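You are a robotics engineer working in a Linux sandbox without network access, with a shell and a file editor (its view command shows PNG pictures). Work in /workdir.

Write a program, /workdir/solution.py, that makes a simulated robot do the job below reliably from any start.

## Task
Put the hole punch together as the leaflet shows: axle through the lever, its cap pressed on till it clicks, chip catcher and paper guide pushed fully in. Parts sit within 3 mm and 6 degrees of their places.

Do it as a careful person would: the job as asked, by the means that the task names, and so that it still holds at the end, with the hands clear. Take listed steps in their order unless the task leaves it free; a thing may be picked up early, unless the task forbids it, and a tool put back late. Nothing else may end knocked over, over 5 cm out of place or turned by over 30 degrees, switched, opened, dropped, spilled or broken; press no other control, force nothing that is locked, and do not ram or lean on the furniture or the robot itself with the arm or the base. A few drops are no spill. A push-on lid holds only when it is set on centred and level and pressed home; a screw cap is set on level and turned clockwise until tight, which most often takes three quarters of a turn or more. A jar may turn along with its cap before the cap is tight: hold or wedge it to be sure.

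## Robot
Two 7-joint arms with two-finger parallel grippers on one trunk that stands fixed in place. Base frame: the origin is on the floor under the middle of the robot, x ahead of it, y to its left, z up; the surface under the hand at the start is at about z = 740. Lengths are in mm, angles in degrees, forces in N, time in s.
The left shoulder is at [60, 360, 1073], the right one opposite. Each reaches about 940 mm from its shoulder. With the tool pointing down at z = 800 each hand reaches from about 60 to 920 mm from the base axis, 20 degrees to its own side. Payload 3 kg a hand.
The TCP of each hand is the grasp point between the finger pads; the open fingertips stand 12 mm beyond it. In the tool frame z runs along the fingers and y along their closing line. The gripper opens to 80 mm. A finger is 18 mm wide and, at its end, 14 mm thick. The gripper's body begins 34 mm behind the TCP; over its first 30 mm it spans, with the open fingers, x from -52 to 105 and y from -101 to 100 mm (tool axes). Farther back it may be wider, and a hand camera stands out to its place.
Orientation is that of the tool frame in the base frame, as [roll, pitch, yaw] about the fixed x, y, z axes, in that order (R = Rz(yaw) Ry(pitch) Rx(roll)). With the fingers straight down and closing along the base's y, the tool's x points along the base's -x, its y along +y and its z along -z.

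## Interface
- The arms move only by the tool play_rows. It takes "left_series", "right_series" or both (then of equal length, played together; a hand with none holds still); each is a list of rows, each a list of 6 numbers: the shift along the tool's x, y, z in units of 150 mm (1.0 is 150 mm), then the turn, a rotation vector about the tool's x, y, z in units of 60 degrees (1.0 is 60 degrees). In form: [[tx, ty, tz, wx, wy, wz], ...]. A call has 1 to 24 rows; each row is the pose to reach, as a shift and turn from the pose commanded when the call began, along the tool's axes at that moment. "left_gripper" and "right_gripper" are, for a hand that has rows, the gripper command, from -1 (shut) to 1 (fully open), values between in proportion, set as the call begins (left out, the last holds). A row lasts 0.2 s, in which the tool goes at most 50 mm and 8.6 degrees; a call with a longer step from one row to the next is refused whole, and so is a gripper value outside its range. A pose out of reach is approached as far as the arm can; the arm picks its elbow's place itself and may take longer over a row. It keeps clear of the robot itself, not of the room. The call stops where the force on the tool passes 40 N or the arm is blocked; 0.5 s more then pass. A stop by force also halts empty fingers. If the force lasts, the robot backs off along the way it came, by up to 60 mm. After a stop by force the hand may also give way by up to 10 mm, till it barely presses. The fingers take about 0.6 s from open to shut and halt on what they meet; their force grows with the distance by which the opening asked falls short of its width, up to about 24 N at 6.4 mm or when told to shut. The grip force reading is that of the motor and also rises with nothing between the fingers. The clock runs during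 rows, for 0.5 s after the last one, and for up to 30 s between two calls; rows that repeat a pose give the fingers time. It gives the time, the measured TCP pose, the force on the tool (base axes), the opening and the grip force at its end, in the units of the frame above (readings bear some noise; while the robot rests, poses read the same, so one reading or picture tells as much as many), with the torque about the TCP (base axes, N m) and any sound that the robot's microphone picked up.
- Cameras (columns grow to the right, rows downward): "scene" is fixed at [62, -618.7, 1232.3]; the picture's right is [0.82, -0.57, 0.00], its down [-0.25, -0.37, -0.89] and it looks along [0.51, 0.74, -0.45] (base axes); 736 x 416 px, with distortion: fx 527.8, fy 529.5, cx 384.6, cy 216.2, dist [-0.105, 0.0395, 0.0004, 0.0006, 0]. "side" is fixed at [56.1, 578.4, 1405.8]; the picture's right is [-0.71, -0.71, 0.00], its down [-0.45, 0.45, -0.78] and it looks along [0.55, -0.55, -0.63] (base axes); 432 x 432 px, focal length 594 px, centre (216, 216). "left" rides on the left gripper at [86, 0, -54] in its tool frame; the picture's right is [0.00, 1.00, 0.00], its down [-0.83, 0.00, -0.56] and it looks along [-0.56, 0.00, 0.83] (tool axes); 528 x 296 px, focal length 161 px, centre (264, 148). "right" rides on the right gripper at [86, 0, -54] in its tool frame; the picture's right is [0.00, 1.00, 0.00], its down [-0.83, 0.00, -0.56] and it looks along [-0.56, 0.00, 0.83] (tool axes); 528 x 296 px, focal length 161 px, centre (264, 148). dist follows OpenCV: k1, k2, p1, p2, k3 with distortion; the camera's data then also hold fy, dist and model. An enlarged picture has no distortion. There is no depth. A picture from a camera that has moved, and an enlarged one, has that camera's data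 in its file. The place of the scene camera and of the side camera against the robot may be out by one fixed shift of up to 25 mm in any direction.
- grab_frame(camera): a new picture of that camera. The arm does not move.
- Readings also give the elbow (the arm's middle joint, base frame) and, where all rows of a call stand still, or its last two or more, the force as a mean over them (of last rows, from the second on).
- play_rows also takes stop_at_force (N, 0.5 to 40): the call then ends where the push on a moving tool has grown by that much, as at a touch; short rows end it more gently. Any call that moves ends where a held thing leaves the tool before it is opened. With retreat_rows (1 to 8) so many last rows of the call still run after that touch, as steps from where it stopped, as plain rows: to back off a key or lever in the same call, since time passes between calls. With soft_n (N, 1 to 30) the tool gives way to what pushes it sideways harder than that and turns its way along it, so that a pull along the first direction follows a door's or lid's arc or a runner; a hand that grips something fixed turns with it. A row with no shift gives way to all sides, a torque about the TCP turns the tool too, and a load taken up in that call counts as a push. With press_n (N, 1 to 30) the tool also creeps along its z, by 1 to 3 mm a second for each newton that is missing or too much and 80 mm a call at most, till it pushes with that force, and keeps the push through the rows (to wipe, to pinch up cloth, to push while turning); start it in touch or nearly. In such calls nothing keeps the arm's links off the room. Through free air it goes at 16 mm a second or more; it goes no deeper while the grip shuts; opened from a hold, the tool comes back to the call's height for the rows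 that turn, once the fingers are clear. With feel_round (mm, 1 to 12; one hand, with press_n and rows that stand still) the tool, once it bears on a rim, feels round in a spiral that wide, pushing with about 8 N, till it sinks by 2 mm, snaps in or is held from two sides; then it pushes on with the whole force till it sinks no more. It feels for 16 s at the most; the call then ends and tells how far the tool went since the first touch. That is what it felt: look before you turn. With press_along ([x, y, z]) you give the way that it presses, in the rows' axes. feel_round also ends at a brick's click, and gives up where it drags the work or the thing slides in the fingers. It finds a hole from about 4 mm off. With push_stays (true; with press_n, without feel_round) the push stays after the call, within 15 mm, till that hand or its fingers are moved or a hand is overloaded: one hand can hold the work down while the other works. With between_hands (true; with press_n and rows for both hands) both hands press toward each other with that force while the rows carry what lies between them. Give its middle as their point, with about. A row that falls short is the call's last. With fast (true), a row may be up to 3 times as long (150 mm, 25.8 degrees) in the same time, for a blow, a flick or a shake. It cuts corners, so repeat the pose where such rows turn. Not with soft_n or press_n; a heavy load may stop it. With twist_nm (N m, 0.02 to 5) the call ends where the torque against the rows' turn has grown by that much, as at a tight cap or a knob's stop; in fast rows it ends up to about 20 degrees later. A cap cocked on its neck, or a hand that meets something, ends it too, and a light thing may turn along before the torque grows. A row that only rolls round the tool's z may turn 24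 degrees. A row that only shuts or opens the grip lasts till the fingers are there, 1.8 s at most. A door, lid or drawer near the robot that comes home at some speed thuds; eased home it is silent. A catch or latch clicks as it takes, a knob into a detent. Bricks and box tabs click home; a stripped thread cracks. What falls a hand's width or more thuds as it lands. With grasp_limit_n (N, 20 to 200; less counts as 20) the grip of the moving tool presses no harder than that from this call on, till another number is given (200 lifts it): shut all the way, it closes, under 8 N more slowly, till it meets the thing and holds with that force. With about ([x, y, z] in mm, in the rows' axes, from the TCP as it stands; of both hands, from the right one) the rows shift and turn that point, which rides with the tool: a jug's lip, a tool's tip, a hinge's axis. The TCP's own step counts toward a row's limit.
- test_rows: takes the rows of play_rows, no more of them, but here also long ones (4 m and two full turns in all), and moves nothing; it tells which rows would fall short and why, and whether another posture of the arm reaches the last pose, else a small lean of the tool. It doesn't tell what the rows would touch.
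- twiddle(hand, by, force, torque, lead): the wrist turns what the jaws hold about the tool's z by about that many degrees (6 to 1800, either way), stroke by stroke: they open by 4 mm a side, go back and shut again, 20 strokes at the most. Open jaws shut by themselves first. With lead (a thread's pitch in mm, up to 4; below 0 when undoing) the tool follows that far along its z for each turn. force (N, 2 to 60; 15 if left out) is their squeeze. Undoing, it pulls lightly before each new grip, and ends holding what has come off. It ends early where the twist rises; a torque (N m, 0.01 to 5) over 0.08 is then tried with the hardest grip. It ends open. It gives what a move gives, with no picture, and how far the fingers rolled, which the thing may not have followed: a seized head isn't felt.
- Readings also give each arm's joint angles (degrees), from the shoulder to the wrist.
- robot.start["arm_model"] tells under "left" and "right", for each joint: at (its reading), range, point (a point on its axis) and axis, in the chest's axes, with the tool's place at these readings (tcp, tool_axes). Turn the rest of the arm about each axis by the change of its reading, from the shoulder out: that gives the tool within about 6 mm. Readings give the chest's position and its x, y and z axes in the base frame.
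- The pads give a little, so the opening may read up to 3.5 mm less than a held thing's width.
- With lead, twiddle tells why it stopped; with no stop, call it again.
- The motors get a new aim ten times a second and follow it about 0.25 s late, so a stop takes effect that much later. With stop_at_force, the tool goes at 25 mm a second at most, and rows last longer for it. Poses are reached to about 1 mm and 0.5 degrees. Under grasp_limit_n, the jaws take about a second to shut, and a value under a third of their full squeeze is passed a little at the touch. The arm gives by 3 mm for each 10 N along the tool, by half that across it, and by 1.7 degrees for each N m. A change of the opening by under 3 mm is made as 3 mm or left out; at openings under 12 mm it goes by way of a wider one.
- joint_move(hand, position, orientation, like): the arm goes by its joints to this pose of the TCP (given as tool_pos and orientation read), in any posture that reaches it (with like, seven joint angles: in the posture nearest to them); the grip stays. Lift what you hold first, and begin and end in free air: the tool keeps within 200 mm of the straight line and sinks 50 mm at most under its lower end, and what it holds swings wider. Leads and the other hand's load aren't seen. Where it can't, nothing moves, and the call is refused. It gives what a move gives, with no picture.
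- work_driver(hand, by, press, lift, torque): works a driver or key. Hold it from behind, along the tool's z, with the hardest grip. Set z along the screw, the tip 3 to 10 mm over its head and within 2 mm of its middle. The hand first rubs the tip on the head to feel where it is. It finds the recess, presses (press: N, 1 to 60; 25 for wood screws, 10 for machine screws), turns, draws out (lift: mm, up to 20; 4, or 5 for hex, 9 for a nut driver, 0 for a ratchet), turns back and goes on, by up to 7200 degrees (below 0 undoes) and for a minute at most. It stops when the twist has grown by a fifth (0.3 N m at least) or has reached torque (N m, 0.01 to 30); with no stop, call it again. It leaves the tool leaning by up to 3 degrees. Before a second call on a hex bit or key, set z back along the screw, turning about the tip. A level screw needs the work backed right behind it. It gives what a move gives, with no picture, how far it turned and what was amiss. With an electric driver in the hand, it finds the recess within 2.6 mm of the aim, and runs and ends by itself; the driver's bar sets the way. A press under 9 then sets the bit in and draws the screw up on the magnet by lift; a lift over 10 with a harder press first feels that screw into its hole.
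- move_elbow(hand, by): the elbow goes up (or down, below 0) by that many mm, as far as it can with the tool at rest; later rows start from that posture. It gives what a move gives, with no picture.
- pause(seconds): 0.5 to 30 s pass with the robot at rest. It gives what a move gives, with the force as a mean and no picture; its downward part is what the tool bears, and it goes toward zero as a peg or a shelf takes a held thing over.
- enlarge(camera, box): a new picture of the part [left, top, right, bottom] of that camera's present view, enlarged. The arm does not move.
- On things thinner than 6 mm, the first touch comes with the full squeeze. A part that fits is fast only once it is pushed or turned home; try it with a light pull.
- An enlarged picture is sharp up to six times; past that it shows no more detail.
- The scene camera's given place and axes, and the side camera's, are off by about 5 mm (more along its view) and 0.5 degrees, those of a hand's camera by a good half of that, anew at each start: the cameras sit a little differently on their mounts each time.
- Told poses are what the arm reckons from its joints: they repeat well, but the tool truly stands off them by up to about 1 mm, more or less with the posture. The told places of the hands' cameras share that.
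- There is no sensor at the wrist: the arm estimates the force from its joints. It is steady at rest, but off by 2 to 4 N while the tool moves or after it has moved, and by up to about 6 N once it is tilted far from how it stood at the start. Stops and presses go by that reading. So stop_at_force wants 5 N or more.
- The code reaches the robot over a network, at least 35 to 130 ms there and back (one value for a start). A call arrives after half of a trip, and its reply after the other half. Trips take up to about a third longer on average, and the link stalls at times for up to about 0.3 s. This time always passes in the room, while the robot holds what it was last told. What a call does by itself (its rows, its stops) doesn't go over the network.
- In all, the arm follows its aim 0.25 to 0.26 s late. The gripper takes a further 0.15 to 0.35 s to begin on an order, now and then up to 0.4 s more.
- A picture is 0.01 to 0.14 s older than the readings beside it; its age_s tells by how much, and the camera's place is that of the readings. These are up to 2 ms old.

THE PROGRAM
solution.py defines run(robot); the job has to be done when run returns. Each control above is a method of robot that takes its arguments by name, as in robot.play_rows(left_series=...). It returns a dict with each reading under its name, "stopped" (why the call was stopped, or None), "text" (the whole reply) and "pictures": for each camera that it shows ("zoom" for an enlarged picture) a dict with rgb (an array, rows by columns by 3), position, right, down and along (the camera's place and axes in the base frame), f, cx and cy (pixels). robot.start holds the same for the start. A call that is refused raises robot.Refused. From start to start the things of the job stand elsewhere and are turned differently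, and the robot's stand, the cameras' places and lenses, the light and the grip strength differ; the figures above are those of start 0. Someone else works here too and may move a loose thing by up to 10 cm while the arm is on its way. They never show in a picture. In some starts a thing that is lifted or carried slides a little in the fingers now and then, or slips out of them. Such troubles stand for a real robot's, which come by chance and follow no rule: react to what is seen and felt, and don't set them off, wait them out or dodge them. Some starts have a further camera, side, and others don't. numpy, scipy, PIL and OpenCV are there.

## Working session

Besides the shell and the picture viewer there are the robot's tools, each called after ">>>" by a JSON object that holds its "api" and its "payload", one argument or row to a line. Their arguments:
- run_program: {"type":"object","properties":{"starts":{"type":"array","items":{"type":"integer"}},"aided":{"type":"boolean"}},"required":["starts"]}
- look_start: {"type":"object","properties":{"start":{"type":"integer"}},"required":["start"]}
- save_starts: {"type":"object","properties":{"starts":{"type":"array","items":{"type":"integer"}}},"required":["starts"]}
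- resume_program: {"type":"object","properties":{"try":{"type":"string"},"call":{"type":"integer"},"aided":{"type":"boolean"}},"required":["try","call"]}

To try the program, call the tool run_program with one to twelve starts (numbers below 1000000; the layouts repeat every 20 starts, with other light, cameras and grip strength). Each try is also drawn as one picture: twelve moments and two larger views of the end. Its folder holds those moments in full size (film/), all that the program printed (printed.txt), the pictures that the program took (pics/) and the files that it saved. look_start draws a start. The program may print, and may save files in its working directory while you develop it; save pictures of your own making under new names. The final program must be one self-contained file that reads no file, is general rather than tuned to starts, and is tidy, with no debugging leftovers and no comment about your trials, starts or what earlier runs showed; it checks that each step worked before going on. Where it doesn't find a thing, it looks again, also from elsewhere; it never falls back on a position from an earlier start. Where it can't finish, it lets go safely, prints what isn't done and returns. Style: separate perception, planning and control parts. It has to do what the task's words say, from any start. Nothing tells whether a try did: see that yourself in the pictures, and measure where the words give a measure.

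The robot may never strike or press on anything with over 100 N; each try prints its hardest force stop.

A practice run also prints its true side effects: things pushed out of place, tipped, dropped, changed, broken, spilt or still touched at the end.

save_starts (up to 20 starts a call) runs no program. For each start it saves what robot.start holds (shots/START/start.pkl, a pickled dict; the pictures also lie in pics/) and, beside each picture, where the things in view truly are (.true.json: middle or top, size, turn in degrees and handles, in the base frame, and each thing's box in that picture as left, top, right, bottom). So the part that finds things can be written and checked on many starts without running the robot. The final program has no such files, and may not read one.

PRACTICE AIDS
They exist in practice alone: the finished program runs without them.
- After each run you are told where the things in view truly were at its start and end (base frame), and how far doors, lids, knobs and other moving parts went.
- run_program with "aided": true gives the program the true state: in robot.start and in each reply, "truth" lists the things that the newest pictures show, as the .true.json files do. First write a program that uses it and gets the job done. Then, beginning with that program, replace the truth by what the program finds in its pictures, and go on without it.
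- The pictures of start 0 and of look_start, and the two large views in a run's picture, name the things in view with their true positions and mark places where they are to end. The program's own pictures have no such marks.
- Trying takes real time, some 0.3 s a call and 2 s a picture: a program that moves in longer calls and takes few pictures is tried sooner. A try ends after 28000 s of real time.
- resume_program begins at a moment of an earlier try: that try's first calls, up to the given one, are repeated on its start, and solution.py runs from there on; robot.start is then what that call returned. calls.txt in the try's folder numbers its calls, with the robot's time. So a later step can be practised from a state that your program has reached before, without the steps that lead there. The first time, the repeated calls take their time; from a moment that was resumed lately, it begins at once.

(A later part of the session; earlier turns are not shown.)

```bash
cd /workdir/runs; for s in 0 1; do echo == $s; grep -v "face\|slid\|share frame\|reach left" 021_start$s/trace.txt | cut -c1-200; done
```

```text
== 0
[0|0] cwd /workdir/runs/021_start0 [651.6, 206.7, 1031.4]
[8|9] mount left [ 0.23 -1.03 -1.88  0.04 -0.06 -0.15]
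[16|17] mount right [ 0.17 -1.21  3.44  0.09  0.06  0.04]
[38|102] survey [630.47  35.34 747.77   0.     0.     0.09] lever[660 236 770] 0.53 catcher[ 424 -196  757] 0.52 guide[476 296 762] 0.52 axle[ 706 -141  766] 0.37 pin[ 537 -151  754] 0.49 pin[652 136 
[45|136] inspect spring True [458.78 115.73 749.77] axis [0. 0. 1.] share 0.40
[45|144] plan spring right 0.8 [454 116 760] lean0@-0 yaw-0 -> [641  -3 812] lean0@-45 yaw-18 g[20.  0.  5.] short 0
[48|154]   MISS right [-2.62 -1.63  1.97 -0.    0.    0.3 ] [ 1.1  1.9 -1.2] q[ 36  37  14 111 -15  34  60] d[ 7 -8  5] gap 192
[50|160]   MISS right [ 2.38 -0.23  0.87  0.3  -0.   -0.5 ] [ 0.   0.8 -1.1] q[ 36  37  14 111 -16  34  61] d[ 8 -9  6] gap 188
[51|161]   share spring 0.34 [458.91 116.67 739.77   0.   -90.    -0.  ]
[56|166]   shut right 12.9 24.5
[64|196]   share spring 0.27 in hand [-4.17  0.01 18.77 -0.   -0.   -1.  ]
[64|196] measure dframe [-0.37  0.34  0.6   0.04 -0.04 -0.02] dload [ 1.26  0.01 -1.18 -0.01  0.23 -0.01] part [ 15.02 -39.09  64.06   0.01  -0.     1.  ]
[72|210]   share spring 0.26 in hand [-4.17  0.01 18.77 -0.   -0.   -1.  ]
[72|210] measure dframe [-0.13 -0.21  0.   -0.   -0.    0.16] dload [ 0.  0.  0.  0.  0. -0.] part [ 15.2  -39.82  51.87   0.    -0.     1.  ]
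[84|237]   share spring 0.46 [643.85  -3.38 793.48   0.12 -89.96   0.05]
[84|237] examine spring short 1.0 share 0.46 [ 0.98 -0.16 -0.12  0.    0.04 -0.04]
[89|249] inspect spring True [653.97 -54.57 757.77] axis [0. 0. 1.] share 0.43
[89|253] plan spring left 0.8 [654 -56 768] lean11@72 yaw-108 -> [643  77 812] lean11@-0 yaw180 g[20.  0.  1.] short 0
[93|265]   share spring 0.32 [653.09 -56.18 747.77  55.85 -76.87  55.85]
[98|271]   shut left 12.9 24.6
[106|305]   share spring 0.30 in hand [-1.89 -0.01 19.93  0.2   0.   -0.98]
[106|305] measure dframe [ 0.64 -1.59  0.99 -0.   -0.03 -0.14] dload [ 1.22 -0.01 -0.08  0.01 -0.04  0.  ] part [15.6  41.84 63.13 -0.    0.    1.  ]
[114|317]   share spring 0.18 in hand [-1.89 -0.01 19.93  0.2   0.   -0.98]
[114|317] measure dframe [-0.2  -0.35  0.   -0.   -0.   -0.  ] dload [-0.  0. -0. -0. -0. -0.] part [15.44 40.53 52.54 -0.01 -0.    1.  ]
[127|353]   share spring 0.45 [644.39  74.64 793.29   0.08 -89.99   0.07]
[127|353] examine spring short -0.0 share 0.45 [-0.01  0.18  0.26  0.   -0.06  0.06]
[134|373]   call right {'hand': 'right', 'by': 300} stopped: None ['right hand out of reach, approached as far as the arm can: row 1'] [ 527.5 -147.3  861.2] F [ 1.3 -0.4  0.1] Fo [0.8 1.5 0.1] w 22.8
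[134|373]    angles [  16.9   14.5    7.3  135.9   -6.7   28.4 -129.9] [ 12.6 -24.5 -18.3 136.2 -14.9  81.  -24.1] gap 421
[134|373]   elbow right [ -26.   22.   49.  134.  -34.   34. -111.] q[  17   14    7  136   -7   28 -130] d[ 2 -1  1] gap 421
[135|374] inspect pin True [ 534.54 -150.75  754.06] axis [0.22 0.97 0.11] share 0.47
[135|376] plan pin right 2.1 [ 539 -131  764] lean50@-103 yaw77 -> [637  77 819] lean34@-18 yaw-18 g[45.1  0.   8. ] short 0
[138|384]   share pin 0.48 [ 530.35 -173.79  751.5     4.13   -5.16   77.33]
[143|390]   shut right 15.0 24.1
[152|414]   share pin 0.42 in hand [17.48 -0.06 42.67 -0.54  0.   -0.84]
[152|414] measure dframe [ 0.41  0.79  0.69  0.03 -0.07 -0.02] dload [-0.07  0.   -0.04  0.07 -1.05 -0.05] part [15.76 39.27 80.86 -0.02  0.    1.  ]
[159|423]   share pin 0.37 in hand [17.49 -0.06 42.67 -0.54  0.   -0.84]
[159|423] measure dframe [-0.24  0.07  0.01 -0.   -0.    0.01] dload [ 0.    0.    0.   -0.    0.01  0.  ] part [15.14 40.16 69.36 -0.   -0.    1.  ]
[163|429]   share pin 0.40 in hand [17.49 -0.06 42.67 -0.54  0.   -0.84]
[163|429] measure dframe [ 0.12 -0.09  0.    0.   -0.    0.06] dload [-0. -0.  0.  0.  0. -0.] part [15.14 40.02 49.15 -0.   -0.    1.  ]
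[169|442]   call right {'hand': 'right', 'by': 300} stopped: None ['right hand out of reach, approached as far as the arm can: row 1'] [ 428.5 -438.3 1101.7] F [ 1.1  1.4 -0.2] Fo [0.1 3.2 0. ] w 24.8
[169|442]    angles [ 23.3 -26.8 -27.4 136.  -18.4  82.5 -20.2] [  11.6   57.1   -6.5   41.5   26.1  100.9 -132.2] gap 545
[169|442]   elbow right [ 46. -36. -46. 135. -29.  88. -10.] q[ 23 -27 -27 136 -18  82 -20] d[-29 -11  11] gap 545
[169|442]   MISS right [ 1.06  2.17 -1.48  0.05  0.    0.19] [ 1.1  1.4 -0.2] q[ 23 -27 -27 136 -18  82 -20] d[-29 -11  11] gap 545
[174|456]   share pin 0.56 [644.88  74.43 774.4    0.3  -89.81  -0.18]
[174|456] examine pin short -0.0 share 0.56 [-0.03 -0.31  0.13  0.    0.17 -0.28]
[180|472] inspect pin True [652.25 136.05 753.63] axis [ 0.17 -0.98  0.14] share 0.50
[180|480] plan pin left 1.2 [655 120 764] lean19@-80 yaw100 -> [400 111 756] lean19@90 yaw-90 g[41.1  0.   8. ] STAGING
[183|490]   share pin 0.57 [648.12 160.88 750.31  -5.61  -6.61 -80.5 ]
[188|496]   shut left 15.0 23.6
[200|528] inspect pin True [400.53  95.72 745.61] axis [-0.01  0.99  0.14] share 0.47
[200|529] plan pin right 2.1 [400 118 756] lean48@-89 yaw91 -> [638  -3 821] lean34@-18 yaw-18 g[47.1  0.   7. ] short 0
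[205|541]   share pin 0.52 [400.09  74.23 742.32   6.24  -6.15  90.69]
[210|546]   shut right 15.0 23.5
[219|568]   share pin 0.41 in hand [20.9  -0.15 43.06 -0.55  0.   -0.84]
[219|568] measure dframe [-0.52  0.87  0.45 -0.01 -0.01  0.1 ] dload [ 0.09 -0.02 -0.14  0.14 -0.7  -0.07] part [ 16.23 -41.7   80.36  -0.01   0.     1.  ]
[227|578]   share pin 0.33 in hand [20.89 -0.15 43.06 -0.55  0.   -0.84]
[227|578] measure dframe [ 0.15 -0.12  0.01  0.   -0.    0.07] dload [-0. -0.  0.  0. -0. -0.] part [ 15.18 -39.71  69.49   0.     0.01   1.  ]
[235|589]   share pin 0.34 in hand [20.9  -0.15 43.06 -0.55  0.   -0.84]
[235|589] measure dframe [-0.19  0.13  0.01  0.   -0.   -0.05] dload [ 0. -0.  0.  0.  0. -0.] part [ 14.7  -40.02  48.88   0.     0.01   1.  ]
[248|625]   share pin 0.56 [645.32  -4.02 774.37   0.05 -89.52   0.13]
[248|625] examine pin short 0.0 share 0.56 [ 0.05  0.03 -0.2   0.    0.4  -0.02]
[255|647] inspect lever True [659.98 236.48 770.76] axis [0.   1.   0.01] share 0.49
[255|648] plan lever left 0.5 [660 239 772] lean0@108 yaw-90 -> [621  36 838] lean0@0 yaw0 g[66.22  0.   11.6 ] short 0
[258|656]   share lever 0.52 [659.73 171.82 760.5    0.33  -0.17  89.73]
[263|663]   shut left 33.9 24.0
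[274|701]   share lever 0.43 in hand [-65.73   0.17  11.59   1.    -0.     0.  ]
[274|701] measure dframe [-0.55  0.52 -0.46  0.04  0.15  0.01] dload [ 0.46  0.09  0.06 -0.21 -0.18 -0.03] part [ 57.49  -0.62 123.93  -1.     0.    -0.  ]
[283|713]   share lever 0.45 in hand [-65.73   0.16  11.61   1.    -0.     0.  ]
[283|713] measure dframe [-0.18  0.35  0.   -0.   -0.   -0.07] dload [-0.01  0.    0.    0.    0.02  0.01] part [ 57.27  -0.83 110.77  -1.     0.     0.  ]
[292|730]   share lever 0.14 in hand [-69.63   0.38   7.17   1.    -0.     0.02]
[292|733]   share lever 0.43 in hand [-64.73   0.31  -8.57   0.95  -0.     0.3 ]
[292|733] measure dframe [-0.57  0.65  0.   -0.   -0.   -0.02] dload [  1.5   -0.02  -0.26  -0.65 -17.16  -0.13] part [ 56.95  -0.61 110.67  -0.95  -0.    -0.3 ]
[296|751]   call left {'stop_at_force': 7} stopped: stopped in row 4 ( [] [621.2  37.2 843.8] F [0.  1.5 0. ] Fo [2.4 1.2 0.1] w 33.9
[305|779]   share lever 0.07 [ 687.01   36.7   822.64    2.14    1.79 -179.02]
[305|779] SETBACK the lever is not on its seat
[305|779] examine lever short -6.0 share 0.07 [ 0.23 -1.83 -4.54 -1.12  1.32  1.09]
[306|783]   straighten left q[ 43 -34 -44 135 -27  87 -12] d[-46 -19  19] gap 612
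[325|806] SETBACK the frame is not to be seen
[345|836] SETBACK the frame is not to be seen
[365|883] survey [630.43  35.77 747.77   0.     0.     0.01] lever[708  38 856] 0.21 catcher[ 424 -196  758] 0.51 guide[475 296 762] 0.50 axle[ 706 -141  766] 0.36 cap[ 580 -219  762] 0.50
[371|911]   call left {'hand': 'left', 'by': 300} stopped: None ['left hand out of reach, approached as far as the arm can: row 1'] [636.1 126.8 921.1] F [-0.4  2.9 -0.9] Fo [1.2 2.3 2.3] w 79.8
[371|911]    angles [-19.3  24.9  39.5 120.9  20.8  28.1 -82.1] [-19.  -23.9   9.7 136.9  -4.7  78.7 -34.1] gap 473
[371|911]   elbow left [-42.  40.  62. 121. -18.  28. -55.] q[-19  25  40 121  21  28 -82] d[ 28 -19  12] gap 473
[372|912]   share pin 0.44 [645.78  74.53 774.98   0.5  -90.32  -0.48]
[372|912] examine pin short 0.1 share 0.44 [ 0.11  0.04 -0.25  0.   -0.35 -0.61]
[377|926]   call right {'hand': 'right', 'by': 300} stopped: None ['right hand out of reach, approached as far as the arm can: row 1'] [636.5 -57.5 921.5] F [ 0.1  0.2 -1.8] Fo [1.4 1.1 0.6] w 79.4
[377|926]    angles [ -1.1  25.8  27.6 115.6  25.9  27.9 -79. ] [-37.1 -26.   25.7 136.6   1.3  78.9 -39.9] gap 411
[377|926]   elbow right [-38.  52.  67. 114. -41.  32. -35.] q[ -1  26  28 116  26  28 -79] d[ 13 -10   6] gap 411
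[378|927]   share pin 0.40 [645.11  -3.1  774.54   0.24 -89.77  -0.15]
[378|927] examine pin short -0.0 share 0.40 [-0.02  0.13 -0.09 -0.    0.15 -0.26]
[384|942] inspect lever False [740.28  67.64 793.11] axis [-0.93  0.03  0.38] share 0.00
[402|962] SETBACK the frame is not to be seen
== 1
[0|0] cwd /workdir/runs/021_start1 [491.5, 156.9, 1050.7]
[8|8] mount left [-0.59 -0.17  5.74  0.06  0.08  0.07]
[16|16] mount right [ 0.1   3.38  2.52  0.   -0.04 -0.02]
[38|101] survey [679.95  37.42 748.27   0.     0.     0.03] lever[710 234 770] 0.53 catcher[ 612 -162  761] 0.48 guide[539 324 763] 0.45 axle[ 755 -140  767] 0.33 pin[ 701 -181  756] 0.47 pin[737 136 
[45|134] inspect spring True [582.28  85.54 758.27] axis [0. 0. 1.] share 0.45
[45|142] plan spring left 0.6 [582  86 766] lean11@162 yaw-18 -> [695  -3 811] lean11@-0 yaw180 g[18.  0.  0.] short 0
[48|149]   share spring 0.39 [582.21  85.53 748.27 117.56 -18.62 117.56]
[51|153]   shut left 13.7 30.0
[60|180]   share spring 0.27 in hand [-2.21 -0.01 17.44  0.19  0.   -0.98]
[60|180] measure dframe [-1.   -3.04  0.45 -0.2  -0.04  0.2 ] dload [ 1.1  -0.01 -0.18  0.01  0.04  0.  ] part [ 16.26 -36.86  64.81  -0.    -0.     1.  ]
[67|188]   share spring 0.29 in hand [-2.21 -0.01 17.44  0.19  0.   -0.98]
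[67|188] measure dframe [ 0.01  0.26 -0.    0.    0.   -0.22] dload [-0.  0. -0.  0.  0.  0.] part [ 15.03 -40.28  52.59   0.    -0.     1.  ]
[73|197]   NOROUTE left [693  -5 852] lean11@-1 yaw-180 -> [ 430  440 1100] lean15@155 yaw-25 q[  16   45   17   90  -27   40 -132] d[ 16 -17  10] gap 32
[81|217]   share spring 0.39 [695.21  -4.16 792.4    0.31 -90.07   0.25]
[81|217] examine spring short -0.1 share 0.39 [-0.08 -0.02  0.05 -0.    0.03 -0.02]
[89|238] inspect spring True [538.49  72.27 758.27] axis [0. 0. 1.] share 0.44
[89|242] plan spring left 0.6 [538  72 766] lean11@144 yaw-36 -> [695  76 811] lean11@-0 yaw180 g[18.  0.  0.] short 0
[92|248]   share spring 0.37 [538.72  72.25 748.27 106.65 -34.65 106.65]
[97|253]   shut left 13.7 29.9
[106|282]   share spring 0.30 in hand [-2.87  0.   17.28  0.19 -0.   -0.98]
[106|282] measure dframe [ 0.03 -1.77 -0.66 -0.25 -0.21 -0.12] dload [ 1.19  0.    0.01 -0.    0.1   0.  ] part [16.52 41.79 66.01  0.   -0.01  1.  ]
[112|290]   share spring 0.29 in hand [-2.87  0.   17.28  0.19 -0.   -0.98]
[112|290] measure dframe [ 0.41 -0.04  0.   -0.    0.   -0.09] dload [ 0.  0.  0.  0. -0.  0.] part [14.65 40.07 52.21 -0.    0.    1.  ]
[125|320]   share spring 0.45 [693.73  74.17 792.5    0.12 -89.82  -0.05]
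[125|320] examine spring short 0.0 share 0.45 [ 0.04 -0.07 -0.22  0.    0.08 -0.03]
[132|342]   call right {'hand': 'right', 'by': 300} stopped: None ['right hand out of reach, approached as far as the arm can: row 1'] [ 696.  -172.3  863.8] F [-1.4  0.8  1.4] Fo [ 0.6 -0.2  0.7] w 8
[132|342]    angles [  4.7  35.1  13.4 101.4 -14.   44.3 -94.2] [ 13.1 -24.7 -18.8 136.3 -14.9  80.9 -24. ] gap 495
[132|342]   elbow right [-26.  49.  51.  99. -48.  56. -76.] q[  5  35  13 101 -14  44 -94] d[ 13 -11   7] gap 495
[133|344] inspect pin True [ 702.01 -182.1   754.14] axis [0.03 0.99 0.14] share 0.51
[133|351] plan pin None
[133|351] SETBACK the pin cannot be gripped
[135|362]   MISS left [-1.31 -0.23  2.36 -0.34  0.4   0.09] [0.6 0.5 0.6] q[ 20  21  -9  80   7 101  11] d[-11   3  -2] gap 462
[152|409] survey [679.9   36.61 748.27   0.     0.     0.05] lever[711 234 769] 0.54 catcher[ 612 -162  761] 0.49 guide[540 324 763] 0.46 axle[ 755 -140  767] 0.33 pin[737 135 754] 0.39 cap[ 630 -218 
[158|441]   share spring 0.37 [694.97  -4.39 792.32   0.2  -90.02   0.32]
[158|441] examine spring short -0.0 share 0.37 [-0.04 -0.12  0.13  0.    0.03  0.03]
[165|459]   share spring 0.42 [693.65  74.26 792.73   0.07 -89.83  -0.12]
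[165|459] examine spring short 0.0 share 0.42 [ 0.04  0.03 -0.07 -0.    0.07 -0.04]
[171|475] inspect pin True [736.05 136.2  754.13] axis [-0.99  0.05  0.14] share 0.48
[171|484] plan pin None
[171|484] SETBACK the pin cannot be gripped
[190|541] survey [679.56  32.94 748.27   0.     0.     0.16] lever[710 234 770] 0.54 catcher[ 612 -162  761] 0.46 guide[538 324 762] 0.42 axle[ 755 -139  767] 0.36 cap[ 629 -217  762] 0.43
[196|568]   share spring 0.38 [694.48  -4.19 791.79   0.3  -90.02   0.28]
[196|568] examine spring short -0.1 share 0.38 [-0.08 -0.06  0.02 -0.    0.05 -0.02]
[203|587]   call left {'hand': 'left', 'by': 300} stopped: None ['left hand out of reach, approached as far as the arm can: row 1'] [667.1  52.5 913. ] F [ 1.7 -0.7  1.5] Fo [-1.7  0.1  1.4] w 80.0
[203|587]    angles [ 14.2  32.1  17.6 100.  -34.3  48.1 -88. ] [-47.9 -28.6  35.  136.3   5.8  79.5 -44.4] gap 322
[203|587]   elbow left [ -8.  41.  46.  98. -54.  58. -78.] q[ 14  32  18 100 -34  48 -88] d[ 19 -13   7] gap 322
[204|588]   share spring 0.42 [693.78  74.06 792.51   0.05 -89.84  -0.06]
[204|588] examine spring short 0.0 share 0.42 [ 0.04 -0.18 -0.14  0.    0.05 -0.02]
[209|600]   call right {'hand': 'right', 'by': 300} stopped: None ['right hand out of reach, approached as far as the arm can: row 1'] [ 629.3 -131.8 1127.6] F [-1.2  0.2  0.2] Fo [1.3 1.1 0.7] w 80.0
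[209|600]    angles [ -4.9  28.2  33.5  73.6  -5.8 101.3  27.5] [  9.5  20.8   4.6  79.5   3.4 100.6  14.3] gap 106
[209|600]   elbow right [-17.  34.  53.  73. -16. 103.  34.] q[ -5  28  34  74  -6 101  28] d[ 30 -11   7] gap 106
[224|640] survey [679.52  32.89 748.27   0.     0.     0.12] lever[710 234 770] 0.54 catcher[ 612 -162  761] 0.47 guide[539 324 762] 0.42 axle[ 754 -140  766] 0.34 cap[ 629 -217  762] 0.42
[228|675]   call right {'hand': 'right', 'by': 300} stopped: None ['right hand out of reach, approached as far as the arm can: row 1'] [717.5 -16.  931.2] F [-1.1  0.4  1.7] Fo [0.2 0.  0.5] w 80.0
[228|675]    angles [  11.4   53.9   24.4   59.1   -9.7   78.7 -128.9] [ -1.1 -23.5  -6.2 136.8 -10.5  79.5 -28.5] gap 402
[228|675]   elbow right [  -0.   62.   49.   58.  -32.   83. -121.] q[  11   54   24   59  -10   79 -129] d[ 18 -14   6] gap 402
[232|683]   share pin 0.21 [693.4   -4.28 768.77  -0.1  -90.57   0.4 ]
[232|683] SETBACK the pin is not on its seat
[232|683] examine pin short -6.4 share 0.21 [-6.43  0.17  0.04 -0.   -0.53  0.31]
[239|707]   share pin 0.14 [694.8   73.77 768.44   0.01 -89.61  -0.17]
[239|707] SETBACK the pin is not on its seat
[239|707] examine pin short -5.6 share 0.14 [-5.61 -0.22 -0.26  0.    0.31 -0.17]
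[244|719] search_at [699.61 128.95 748.27] []
[250|740] search_at [789.48  58.78 748.27] []
[256|762] search_at [654.45  44.04 769.27] []
[263|785] search_at [789.38   8.78 748.27] []
[270|809] search_at [654.41  24.04 769.27] []
[272|820]   MISS right [ 0.56 -1.19  2.34 -0.27  0.3  -0.09] [-2.3  0.5  1.1] q[ 29  55  -1  55  -8  85 -30] d[0 0 0] gap 355
[276|825] search_at [699.25 -61.05 748.27] []
[282|838] search_at [720.11 217.31 748.27] []
[287|848] search_at [720.33  37.31 748.27] []
[289|853]   call left {'hand': 'left', 'by': 300} stopped: None ['left hand out of reach, approached as far as the arm can: row 1'] [565.3 208.2 919.1] F [ 1.5 -0.2  1. ] Fo [-1.7  1.5  0.1] w 80.0
[289|853]    angles [ 51.4  20.8 -36.3 116.9  11.9  63.9 -11.7] [ 13.3 -25.1 -18.8 136.7 -15.2  80.8 -23.7] gap 460
[289|853]   elbow left [ 68.  28. -55. 116.  22.  66. -19.] q[ 51  21 -36 117  12  64 -12] d[-40  14 -10] gap 460
[293|856] search_at [540.11 217.1  748.27] []
[298|860] search_at [540.33  37.1  748.27] []
[303|866] search_at [719.9  397.31 748.27] []
[304|868]   straighten left q[ 36 -30 -38 135 -23  85 -16] d[-40 -16  16] gap 631
[310|879] search_at [ 720.54 -142.69  748.27] []
[316|888] search_at [539.9  397.1  748.27] []
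[322|897] search_at [ 540.54 -142.9   748.27] []
[328|906] search_at [360.11 216.88 748.27] []
[334|914] search_at [360.33  36.88 748.27] []
[340|923] search_at [359.9  396.88 748.27] []
[346|932] search_at [ 720.75 -322.69  748.27] []
[351|938] search_at [ 360.54 -143.12  748.27] []
[356|942] search_at [ 540.75 -322.9   748.27] []
[361|947] search_at [ 360.75 -323.12  748.27] []
[361|947] SETBACK no pin is to be found
[380|993] survey [679.95  36.33 748.27   0.     0.     0.08] lever[710 234 770] 0.53 catcher[ 613 -162  762] 0.48 guide[539 324 763] 0.44 axle[ 755 -140  767] 0.31 pin[ 702 -182  756] 0.47 pin[737 135
[386|1023]   share spring 0.38 [695.15  -4.07 792.93   0.23 -90.06   0.24]
[386|1023] examine spring short -0.1 share 0.38 [-0.06 -0.1   0.13 -0.    0.01  0.01]
[393|1039]   share spring 0.41 [693.54  73.99 792.63  -0.03 -89.85  -0.14]
[393|1039] examine spring short 0.0 share 0.41 [ 0.02 -0.16 -0.03  0.    0.05  0.  ]
[400|1055] inspect pin True [ 701.22 -182.15  754.18] axis [0.03 0.99 0.13] share 0.49
[400|1061] plan pin None
[400|1061] SETBACK the pin cannot be gripped
```

```bash
cd /workdir/runs; for s in 4 10; do echo == $s; grep -v "face\|slid\|share frame\|reach left\|'by': 300\|   angles\|  elbow\|mount" 021_start$s/trace.txt | cut -c1-190; done; cat ../dev/t15.py
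```

```text
== 4
[0|0] cwd /workdir/runs/021_start4 [621.8, 246.3, 1056.2]
[38|99] survey [680.82 -14.92 747.96   0.     0.    -0.01] lever[711 185 770] 0.52 catcher[ 503 -266  753] 0.40 guide[505 187 760] 0.51 axle[ 755 -191  766] 0.34 pin[ 624 -316  749] 0.45 pin
[45|130] inspect spring True [690.06  86.16 757.96] axis [0. 0. 1.] share 0.39
[45|140] plan spring left 0.7 [690  86 766] lean11@-90 yaw90 -> [696  25 811] lean11@-0 yaw180 g[18.  0.  0.] short 0
[49|150]   share spring 0.46 [689.9   88.1  747.96 -69.28 -69.28 -69.28]
[54|156]   shut left 13.8 24.8
[63|187]   share spring 0.30 in hand [-3.27 -0.   17.76  0.19  0.   -0.98]
[63|187] measure dframe [-1.81 -0.29  0.26  0.    0.06  0.01] dload [ 0.14 -0.    0.04  0.    0.02  0.  ] part [16.43 41.05 63.85 -0.   -0.01  1.  ]
[71|195]   share spring 0.26 in hand [-3.27 -0.   17.76  0.19  0.   -0.98]
[71|195] measure dframe [-0.    0.01  0.    0.    0.    0.03] dload [ 0.  0.  0. -0. -0. -0.] part [14.57 40.11 52.14  0.    0.    1.  ]
[84|221]   share spring 0.39 [694.05  24.63 792.76   0.07 -89.93   0.05]
[84|221] examine spring short 0.0 share 0.39 [ 0.03  0.12  0.09  0.   -0.    0.04]
[91|240] inspect spring True [529.4  -30.43 757.96] axis [0. 0. 1.] share 0.42
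[91|244] plan spring left 0.7 [528 -30 768] lean0@-0 yaw-0 -> [693 -56 813] lean0@45 yaw18 g[20.  0.  1.] short 0
[92|250]   straighten right q[ 32 -29 -35 136 -22  84 -17] d[-36 -14  14] gap 601
[96|256]   share spring 0.41 [530.   -30.09 747.96   0.   -90.    -0.  ]
[101|262]   shut left 13.4 23.9
[109|287]   share spring 0.32 in hand [ 0.27  0.04 21.37 -0.07 -0.   -1.  ]
[109|288]   share spring 0.32 in hand [ 0.56  0.04 21.25 -0.13 -0.   -0.99]
[109|288] measure dframe [ 1.02  0.55  0.4  -0.05  0.05 -0.07] dload [-0.15  0.01  1.31 -0.08  3.76  0.  ] part [ 12.89 -40.95  61.75   0.07   0.02   1.  ]
[117|300]   share spring 0.28 in hand [ 0.27  0.03 21.37 -0.07 -0.   -1.  ]
[117|300] measure dframe [ 0.07  0.15  0.01 -0.    0.   -0.02] dload [-0. -0. -0.  0. -0.  0.] part [ 15.02 -40.24  52.87   0.    -0.     1.  ]
[129|327]   share spring 0.45 [694.62 -53.84 792.23  -0.14 -89.91   0.04]
[129|327] examine spring short 0.0 share 0.45 [ 0.04  0.17 -0.24  0.    0.1   0.05]
[134|344] inspect pin True [ 623.72 -315.24  749.93] axis [ 0.06 -0.99 -0.09] share 0.47
[134|345] plan pin right 2.4 [ 625 -337  756] lean28@93 yaw93 -> [688  31 819] lean68@-36 yaw144 g[45.1  0.   8. ] short 0
[137|354]   share pin 0.49 [ 621.46 -289.19  752.06    3.85    4.07  -86.63]
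[142|359]   shut right 15.0 24.4
[152|385]   share pin 0.43 in hand [-37.    -0.04  22.16   0.93   0.    -0.38]
[152|385]   share pin 0.43 in hand [-37.01  -0.02  22.16   0.93   0.    -0.38]
[152|385] measure dframe [-0.33 -0.45 -0.72  0.04  0.1   0.01] dload [ 1.5   0.03 -2.34  0.01 -0.45  0.1 ] part [14.11 41.41 84.88  0.01 -0.    1.  ]
[160|396]   share pin 0.41 in hand [-37.    -0.04  22.15   0.93   0.    -0.38]
[160|396] measure dframe [ 0.24 -0.2   0.   -0.    0.    0.02] dload [-0. -0. -0.  0.  0. -0.] part [14.84 40.43 69.81  0.   -0.    1.  ]
[168|406]   share pin 0.44 in hand [-37.    -0.04  22.15   0.93   0.    -0.38]
[168|406] measure dframe [-0.18  0.39  0.   -0.   -0.    0.01] dload [-0. -0. -0.  0.  0.  0.] part [15.24 39.28 49.11  0.   -0.    1.  ]
[181|437]   share pin 0.52 [695.54  24.37 773.93   0.22 -89.68  -0.18]
[181|437] examine pin short -0.1 share 0.52 [-0.05  0.07 -0.15  0.    0.26 -0.25]
[187|453] inspect pin True [712.57 -98.04 753.84] axis [-0.95  0.28  0.13] share 0.44
[187|459] plan pin None
[187|459] SETBACK the pin cannot be gripped
[207|518] survey [680.74 -15.04 747.96   0.     0.    -0.01] lever[638 182 768] 0.57 catcher[ 504 -265  761] 0.38 guide[505 186 761] 0.50 axle[ 755 -191  766] 0.32 cap[ 630 -269  762] 0.52
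[213|549]   share spring 0.44 [694.87  25.11 795.96  -0.06 -89.96   0.02]
[213|549] SETBACK the spring is not on its seat
[213|549] examine spring short 3.1 share 0.44 [ 3.06 -0.01 -0.16  0.   -0.06  0.01]
[233|598] survey [680.88 -14.69 747.96   0.     0.    -0.02] lever[638 183 770] 0.57 catcher[ 503 -266  753] 0.39 guide[506 187 761] 0.52 axle[ 755 -191  766] 0.37 cap[ 629 -269  762] 0.47 s
[239|633]   share spring 0.48 [694.49 -53.93 792.26  -0.05 -89.91   0.03]
[239|633] examine spring short 0.0 share 0.48 [ 0.03  0.22 -0.27  0.    0.1   0.01]
[247|656] inspect spring False [707.29 371.77 746.81] axis [-0.7   0.72 -0.  ] share 0.10
[265|705] survey [680.98 -14.75 747.96   0.     0.    -0.05] lever[638 183 770] 0.57 catcher[ 504 -265  760] 0.39 guide[505 187 760] 0.49 axle[ 755 -191  766] 0.34 cap[ 630 -269  762] 0.48
[271|745]   share spring 0.47 [695.08  25.   795.97  -0.08 -89.97  -0.02]
[271|745] SETBACK the spring is not on its seat
[271|745] examine spring short 3.1 share 0.47 [ 3.06 -0.02 -0.18  0.   -0.06  0.01]
[273|751]   MISS left [ 1.1  -1.91 -1.98  0.1  -0.   -0.  ] [-0.4  0.6  0.4] q[ 23 -26 -27 136 -18  83 -21] d[-29 -11  11] gap 606
[278|760] search_at [ 699.67 -110.01  747.96] []
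[283|768] search_at [654.77 -24.96 768.96] []
[289|780] search_at [789.75 -40.11 747.96] []
[292|793]   MISS left [-1.99  2.06  2.17 -0.04  0.1  -0.19] [-0.2  0.9 -0.2] q[ 34  52 -11  57  16  87  23] d[-13  10  -4] gap 342
[296|796] search_at [654.79  -4.96 768.96] [(array([689.26,  18.91, 802.37]), np.float64(0.32), 9)]
[302|816] inspect spring True [694.01  24.15 802.56] axis [0. 0. 1.] share 0.43
[302|821] plan spring left 1.1 [694  24 811] lean11@-18 yaw-18 -> [695  25 811] lean11@-18 yaw-18 g[18.  0.  0.] short 0
[305|829]   share spring 0.51 [695.85  24.33 792.56 -14.13 -89.19 -14.13]
[310|835]   shut left 15.0 23.4
[318|852]   share spring 0.02 in hand [ 0.12 -0.01 13.99 -0.13  0.   -0.99]
[318|853]   share spring 0.08 in hand [-0.75 -0.02  7.34 -0.13  0.   -0.99]
[318|853] SETBACK the part is not in the hand as it should be
[322|871]   call left {'stop_at_force': 6} stopped: stopped in row 3 ( [] [462.2  75.1 775.1] F [-0.9  0.5  0.8] Fo [-1.8 -1.2  0.1] w 15.0
[344|929] survey [681.03 -15.11 747.96   0.     0.     0.05] lever[638 182 770] 0.59 catcher[ 503 -266  753] 0.39 guide[505 186 760] 0.49 axle[ 755 -191  766] 0.34 pin[714 -98 754] 0.41 cap[
[350|958]   share spring 0.45 [694.46 -54.06 792.11  -0.11 -89.86  -0.02]
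[350|958] examine spring short 0.0 share 0.45 [ 0.03  0.2  -0.27  0.    0.11  0.04]
[358|976] inspect spring False [524.54 495.12 746.81] axis [-0.24  0.97 -0.  ] share 0.06
[377|1022] survey [680.92 -14.85 747.96   0.     0.    -0.01] lever[638 183 770] 0.57 catcher[ 503 -266  753] 0.39 guide[505 187 760] 0.50 axle[ 755 -191  766] 0.34 pin[714 -98 754] 0.39 cap
[384|1052] inspect spring False [707.07 371.79 746.81] axis [-0.7   0.71  0.  ] share 0.11
[389|1063]   share spring 0.34 [694.84  25.22 786.86  -0.05 -89.96  -0.03]
[389|1063] SETBACK the spring is not on its seat
[389|1063] examine spring short -6.0 share 0.34 [-6.01  0.07  0.24 -0.   -0.04 -0.  ]
[394|1070] search_at [654.99  -4.82 768.96] [(array([688.39,  22.81, 802.95]), np.float64(0.41), 14)]
[399|1082] inspect spring True [692.51  23.73 802.56] axis [0. 0. 1.] share 0.34
[399|1086] plan spring left 1.1 [693  24 811] lean11@-0 yaw-0 -> [695  25 811] lean11@-18 yaw-18 g[18.  0.  0.] short 0
[402|1093]   share spring 0.52 [693.73  25.02 792.56  -0.   -90.     0.  ]
[407|1099]   shut left 13.8 23.8
[415|1118]   share spring 0.31 in hand [ 4.75 -0.05 17.31 -0.27  0.   -0.96]
[415|1118]   share spring 0.31 in hand [ 5.76 -0.05 16.82 -0.33  0.   -0.94]
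[415|1118] measure dframe [ 0.18 -0.47  0.43 -0.05  0.01  0.  ] dload [-0.01 -0.03  0.01  0.04  4.24 -0.01] part [13.63 40.49 64.04  0.07 -0.03  1.  ]
[423|1127]   share spring 0.30 in hand [ 4.75 -0.05 17.31 -0.27  0.   -0.96]
[423|1127] measure dframe [-0.03 -0.09  0.   -0.    0.   -0.03] dload [-0.  0. -0. -0. -0.  0.] part [14.71 39.82 52.9  -0.   -0.    1.  ]
[435|1149]   share spring 0.28 [695.23  24.9  786.96  -0.1  -89.86   0.02]
[435|1149] SETBACK the spring is not on its seat
[435|1149] examine spring short -6.0 share 0.28 [-6.02  0.03 -0.19 -0.    0.06  0.03]
== 10
[0|0] cwd /workdir/runs/021_start10 [503.6, 246.9, 1107.0]
[38|97] survey [730.39 -14.63 747.97   0.     0.     0.03] lever[761 186 770] 0.56 catcher[447 -43 753] 0.51 guide[607 228 762] 0.51 axle[ 806 -194  766] 0.42 pin[ 771 -296  754] 0.46 pin[ 6
[45|130] inspect spring True [646.86 141.54 757.97] axis [0. 0. 1.] share 0.46
[45|136] plan spring right 0.6 [647 142 766] lean11@36 yaw36 -> [745 -55 811] lean11@18 yaw18 g[18.  0.  0.] short 0
[49|147]   share spring 0.34 [646.97 143.61 747.97  28.19 -86.76  28.19]
[54|152]   shut right 13.1 26.7
[59|167]   call left {} stopped: None ['left hand out of reach, approached as far as the arm can: row 12 (row 12: the arm would meet the other arm; short by 34.0 mm and 3.0 degrees)'] [615.8
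[59|167]   MISS left [ 22.13  12.99 -22.11   0.21   3.19  -1.  ] [-1.  -2.2  0.6] q[ 19  12   8 126  12  18 -23] d[ 1 -1  0] gap 51
[62|175]   share spring 0.31 in hand [ 5.12 -0.01 17.01 -0.2   0.   -0.98]
[62|175] measure dframe [-0.56  0.51  0.6   0.04  0.02 -0.07] dload [ 1.27 -0.01 -0.09  0.01  0.04 -0.  ] part [ 13.96 -41.43  63.68  -0.    -0.     1.  ]
[68|183]   share spring 0.28 in hand [ 5.12 -0.01 17.01 -0.2   0.   -0.98]
[68|183] measure dframe [0.22 0.1  0.   0.   0.   0.11] dload [ 0. -0. -0.  0. -0. -0.] part [ 15.07 -39.76  52.58  -0.    -0.     1.  ]
[78|203]   share spring 0.44 [743.99 -53.97 792.74  -0.07 -90.02  -0.07]
[78|203] examine spring short 0.0 share 0.44 [ 0.04 -0.08  0.07  0.    0.01 -0.07]
[86|222] inspect spring True [721.36  71.27 757.97] axis [0. 0. 1.] share 0.35
[86|226] plan spring left 0.6 [720  76 764] lean11@-72 yaw-72 -> [739  26 809] lean11@0 yaw-0 g[4. 0. 5.] short 0
[89|235]   share spring 0.33 [721.96  69.31 767.97 -82.32  59.81  82.32]
[94|242]   shut left 13.4 26.8
[102|268]   share spring 0.23 in hand [-5.17  0.01 -5.68  0.25 -0.    0.97]
[102|268]   share spring 0.23 in hand [-5.17  0.01 -5.68  0.25 -0.    0.97]
[102|268] measure dframe [ 1.66 -1.18  0.55 -0.05  0.05  0.05] dload [ 0.3   0.01 -3.18  0.    3.1  -0.  ] part [12.55 40.96 67.81 -0.05 -0.   -1.  ]
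[103|277]   call left {} stopped: None ['left hand out of reach, approached as far as the arm can: row 12 (row 12: the arm is stretched; short by 2.0 mm and 4.0 degrees)'] [739.8  26.8 811.2
[104|280]   call left {} stopped: None ['left hand out of reach, approached as far as the arm can: row 2 (row 2: the arm is stretched; short by 2.0 mm and 4.0 degrees)'] [738.5  27.3 811.8] 
[105|284]   call left {} stopped: None ['left hand out of reach, approached as far as the arm can: row 2 (row 2: the arm is stretched; short by 2.0 mm and 4.0 degrees)'] [737.2  28.3 812.5] 
[106|287]   call left {'stop_at_force': 8} stopped: None ['left hand out of reach, approached as far as the arm can: row 4 (row 4: the arm is stretched; short by 2.0 mm and 4.0 degrees)'] [7
[107|292]   call left {'stop_at_force': 8} stopped: stopped in row 5 ( ['left hand out of reach, approached as far as the arm can: row 4 (row 4: the arm is stretched; short by 3.0 mm and 3.0
[107|292]   NOT IN
[108|296]   call left {} stopped: None ['left hand out of reach, approached as far as the arm can: row 2 (row 2: the arm is stretched; short by 1.0 mm and 4.0 degrees)'] [734.5  29.9 813.7] 
[108|297]   NOROUTE left [734  30 814] lean16@-180 yaw0 -> [749  25 819] lean166@-180 yaw0 q[24 77 -1 28  8 89 23] d[-6  6 -1] gap 61
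[109|311]   NOROUTE left [ 430  441 1099] lean15@156 yaw-25 -> [749  25 819] lean166@-180 yaw0 q[  4 -23 -11 136 -12  80 -27] d[-13  -4   4] gap 529
[109|311] SETBACK the arm does not get there
[112|343]   MISS left [ 1.95 -0.37 -4.22  0.13  0.65 -0.3 ] [1.1 0.  9.5] q[  18   65    9   57   -8   73 -172] d[ 6 -6  2] gap 442
[116|377]   MISS left [ 2.45  0.17 -3.42 -0.5   0.95 -0.  ] [ 1.6 -1.4  5.7] q[  18   64    8   58   -6   72 -172] d[ 5 -5  2] gap 442
[116|377] SETBACK the arm does not get there
[117|385]   MISS left [ 1.11 -0.5  -2.67  0.05  0.65 -0.2 ] [ 9.8 -5.7  5.3] q[  18   64    9   58   -7   72 -172] d[ 6 -6  2] gap 441
[118|387]   call left {'stop_at_force': 6} stopped: stopped in row 1 ( [] [724.8  70.7 784.9] F [ 1.5 -1.   0.8] Fo [ 0.4 -0.2 -1.2] w 13.1
[140|448] survey [727.2  -12.49 747.97   0.     0.     1.98] lever[760 186 770] 0.57 catcher[447 -43 753] 0.51 guide[607 229 762] 0.50 axle[ 804 -190  766] 0.33 pin[ 770 -296  754] 0.47 pin[
[146|478]   share spring 0.46 [742.64 -51.13 792.2    1.59 -89.98   1.34]
[146|478] examine spring short -0.0 share 0.46 [-0.01 -0.17  0.05  0.    0.01 -0.06]
[154|498] inspect spring True [721.2   72.87 757.97] axis [0. 0. 1.] share 0.38
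[154|503] plan spring left 0.8 [721  76 764] lean23@-90 yaw90 -> [737  29 809] lean22@-0 yaw180 g[16.  0.  3.] short 0
[157|511]   share spring 0.33 [720.95  72.96 747.97 -69.28 -69.28 -69.28]
[162|516]   shut left 13.4 27.4
[175|558]   share spring 0.33 in hand [-2.95  0.   14.52  0.38 -0.   -0.92]
[175|558] measure dframe [ 0.14 -1.66  0.42 -0.02  0.02  0.12] dload [-0.13  0.   -1.23 -0.   -0.07 -0.  ] part [14.49 41.24 64.88 -0.   -0.01  1.  ]
[181|564]   share spring 0.29 in hand [-2.95  0.   14.52  0.38 -0.   -0.92]
[181|565] measure dframe [ 0.08  0.3   0.01 -0.    0.    0.02] dload [-0. -0.  0.  0.  0. -0.] part [15.01 39.58 52.48 -0.    0.    1.  ]
[185|570]   call left {'stop_at_force': 7} stopped: stopped in row 4 ( [] [738.2  28.  810.7] F [-0.7 -3.4  1.2] Fo [ 0.9 -1.  -1.4] w 13.4
[195|597]   share spring 0.37 [740.83  27.44 792.76   1.6  -89.84   1.54]
[195|597] examine spring short -0.1 share 0.37 [-0.14 -0.01 -0.22  0.    0.06 -0.02]
[203|620] inspect pin True [ 770.29 -296.28  753.9 ] axis [-0.98  0.15  0.13] share 0.47
[203|622] plan pin right 2.5 [ 751 -293  764] lean15@-9 yaw-9 -> [734  30 819] lean68@-18 yaw162 g[45.1  0.   7. ] short 0
[207|634]   share pin 0.51 [ 795.32 -300.22  750.74   11.28   -0.87  170.78]
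[212|641]   shut right 15.0 27.0
[222|675]   share pin 0.52 in hand [-38.55   0.5   23.67   0.92  -0.01  -0.39]
[222|676]   share pin 0.52 in hand [-38.54   0.5   23.66   0.92  -0.01  -0.39]
[222|676] measure dframe [-1.03  1.19 -0.52  0.02  0.07 -0.1 ] dload [ 0.42  0.11 -0.89 -0.3   0.67 -0.39] part [15.24 38.94 82.27 -0.01  0.01  1.  ]
[230|689]   share pin 0.44 in hand [-38.55   0.5   23.67   0.92  -0.01  -0.39]
[230|689] measure dframe [-0.35 -0.24  0.   -0.   -0.    0.05] dload [-0.   -0.   -0.    0.    0.01  0.  ] part [14.52 40.88 70.06  0.    0.    1.  ]
[238|702]   share pin 0.43 in hand [-38.55   0.5   23.67   0.92  -0.01  -0.39]
[238|702] measure dframe [ 0.13  0.1   0.   -0.   -0.    0.06] dload [-0. -0. -0.  0. -0.  0.] part [14.54 39.97 49.15  0.    0.    1.  ]
[250|734]   share pin 0.59 [741.62  27.35 774.2    1.22 -90.38   1.95]
[250|734] examine pin short 0.0 share 0.59 [ 0.05 -0.26 -0.28 -0.   -0.39  0.51]
[257|758] inspect pin True [ 683.59 -143.96  753.82] axis [ 0.81 -0.56  0.14] share 0.44
[257|759] plan pin right 3.4 [ 700 -155  764] lean15@145 yaw145 -> [737 -50 819] lean68@-18 yaw162 g[45.1  0.   7. ] short 0
[261|768]   share pin 0.54 [ 662.24 -129.27  750.51   -2.4    -7.69  -34.59]
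[266|774]   shut right 14.7 26.6
[275|803]   share pin 0.37 in hand [-36.54   0.06  25.6    0.89  -0.    -0.45]
[275|803] measure dframe [ 0.63  0.2   0.2   0.06 -0.04  0.09] dload [ 0.94  0.03 -1.55 -0.04  4.02 -0.01] part [ 16.61 -40.76  83.4   -0.07   0.02   1.  ]
[282|813]   share pin 0.28 in hand [-36.53   0.06  25.61   0.89  -0.    -0.45]
[282|813] measure dframe [-2.45  1.15 -0.02 -0.    0.   -0.03] dload [ 0.   -0.    0.01  0.    0.   -0.  ] part [ 17.73 -41.21  69.26  -0.     0.     1.  ]
[290|826]   share pin 0.39 in hand [-36.53   0.06  25.61   0.89  -0.    -0.45]
[290|826] measure dframe [-0.19 -0.12 -0.03 -0.    0.    0.01] dload [ 0. -0.  0.  0. -0. -0.] part [ 14.91 -40.33  48.69  -0.     0.     1.  ]
[294|836]   call right {'stop_at_force': 7} stopped: stopped in row 5 ( [] [736.1 -48.9 837. ] F [-1.4 -0.1  1.8] Fo [-0.2 -1.8  1.2] w 14.7
[303|859]   share pin 0.07 [742.5  -51.45 774.03   1.44 -90.05   1.75]
[303|859] SETBACK the pin is not on its seat
[303|859] examine pin short -0.3 share 0.07 [-0.32 -0.23  0.15 -0.   -0.07  0.17]
[323|908] survey [727.32 -12.39 747.97   0.     0.     1.96] lever[760 186 769] 0.54 catcher[446 -43 753] 0.50 guide[606 229 762] 0.50 axle[ 804 -190  766] 0.30 cap[ 679 -267  762] 0.44
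[329|934]   share spring 0.16 [742.49 -51.   792.21   1.57 -89.95   1.38]
[329|934] SETBACK the spring is not on its seat
[329|934] examine spring short -0.0 share 0.16 [-0.04 -0.19  0.08  0.    0.02 -0.07]
from t11 import *
scn,kind,p=rl(sys.argv[1],sys.argv[2]);sc=mkscene(scn)
th=min(sc.loose(kind),key=lambda t:np.abs(t.pose-p).sum());legs(sc,mkarms(int(sys.argv[1].split('start')[1])),th)
```

View /workdir/runs/021_start0/d292_lever.jpg

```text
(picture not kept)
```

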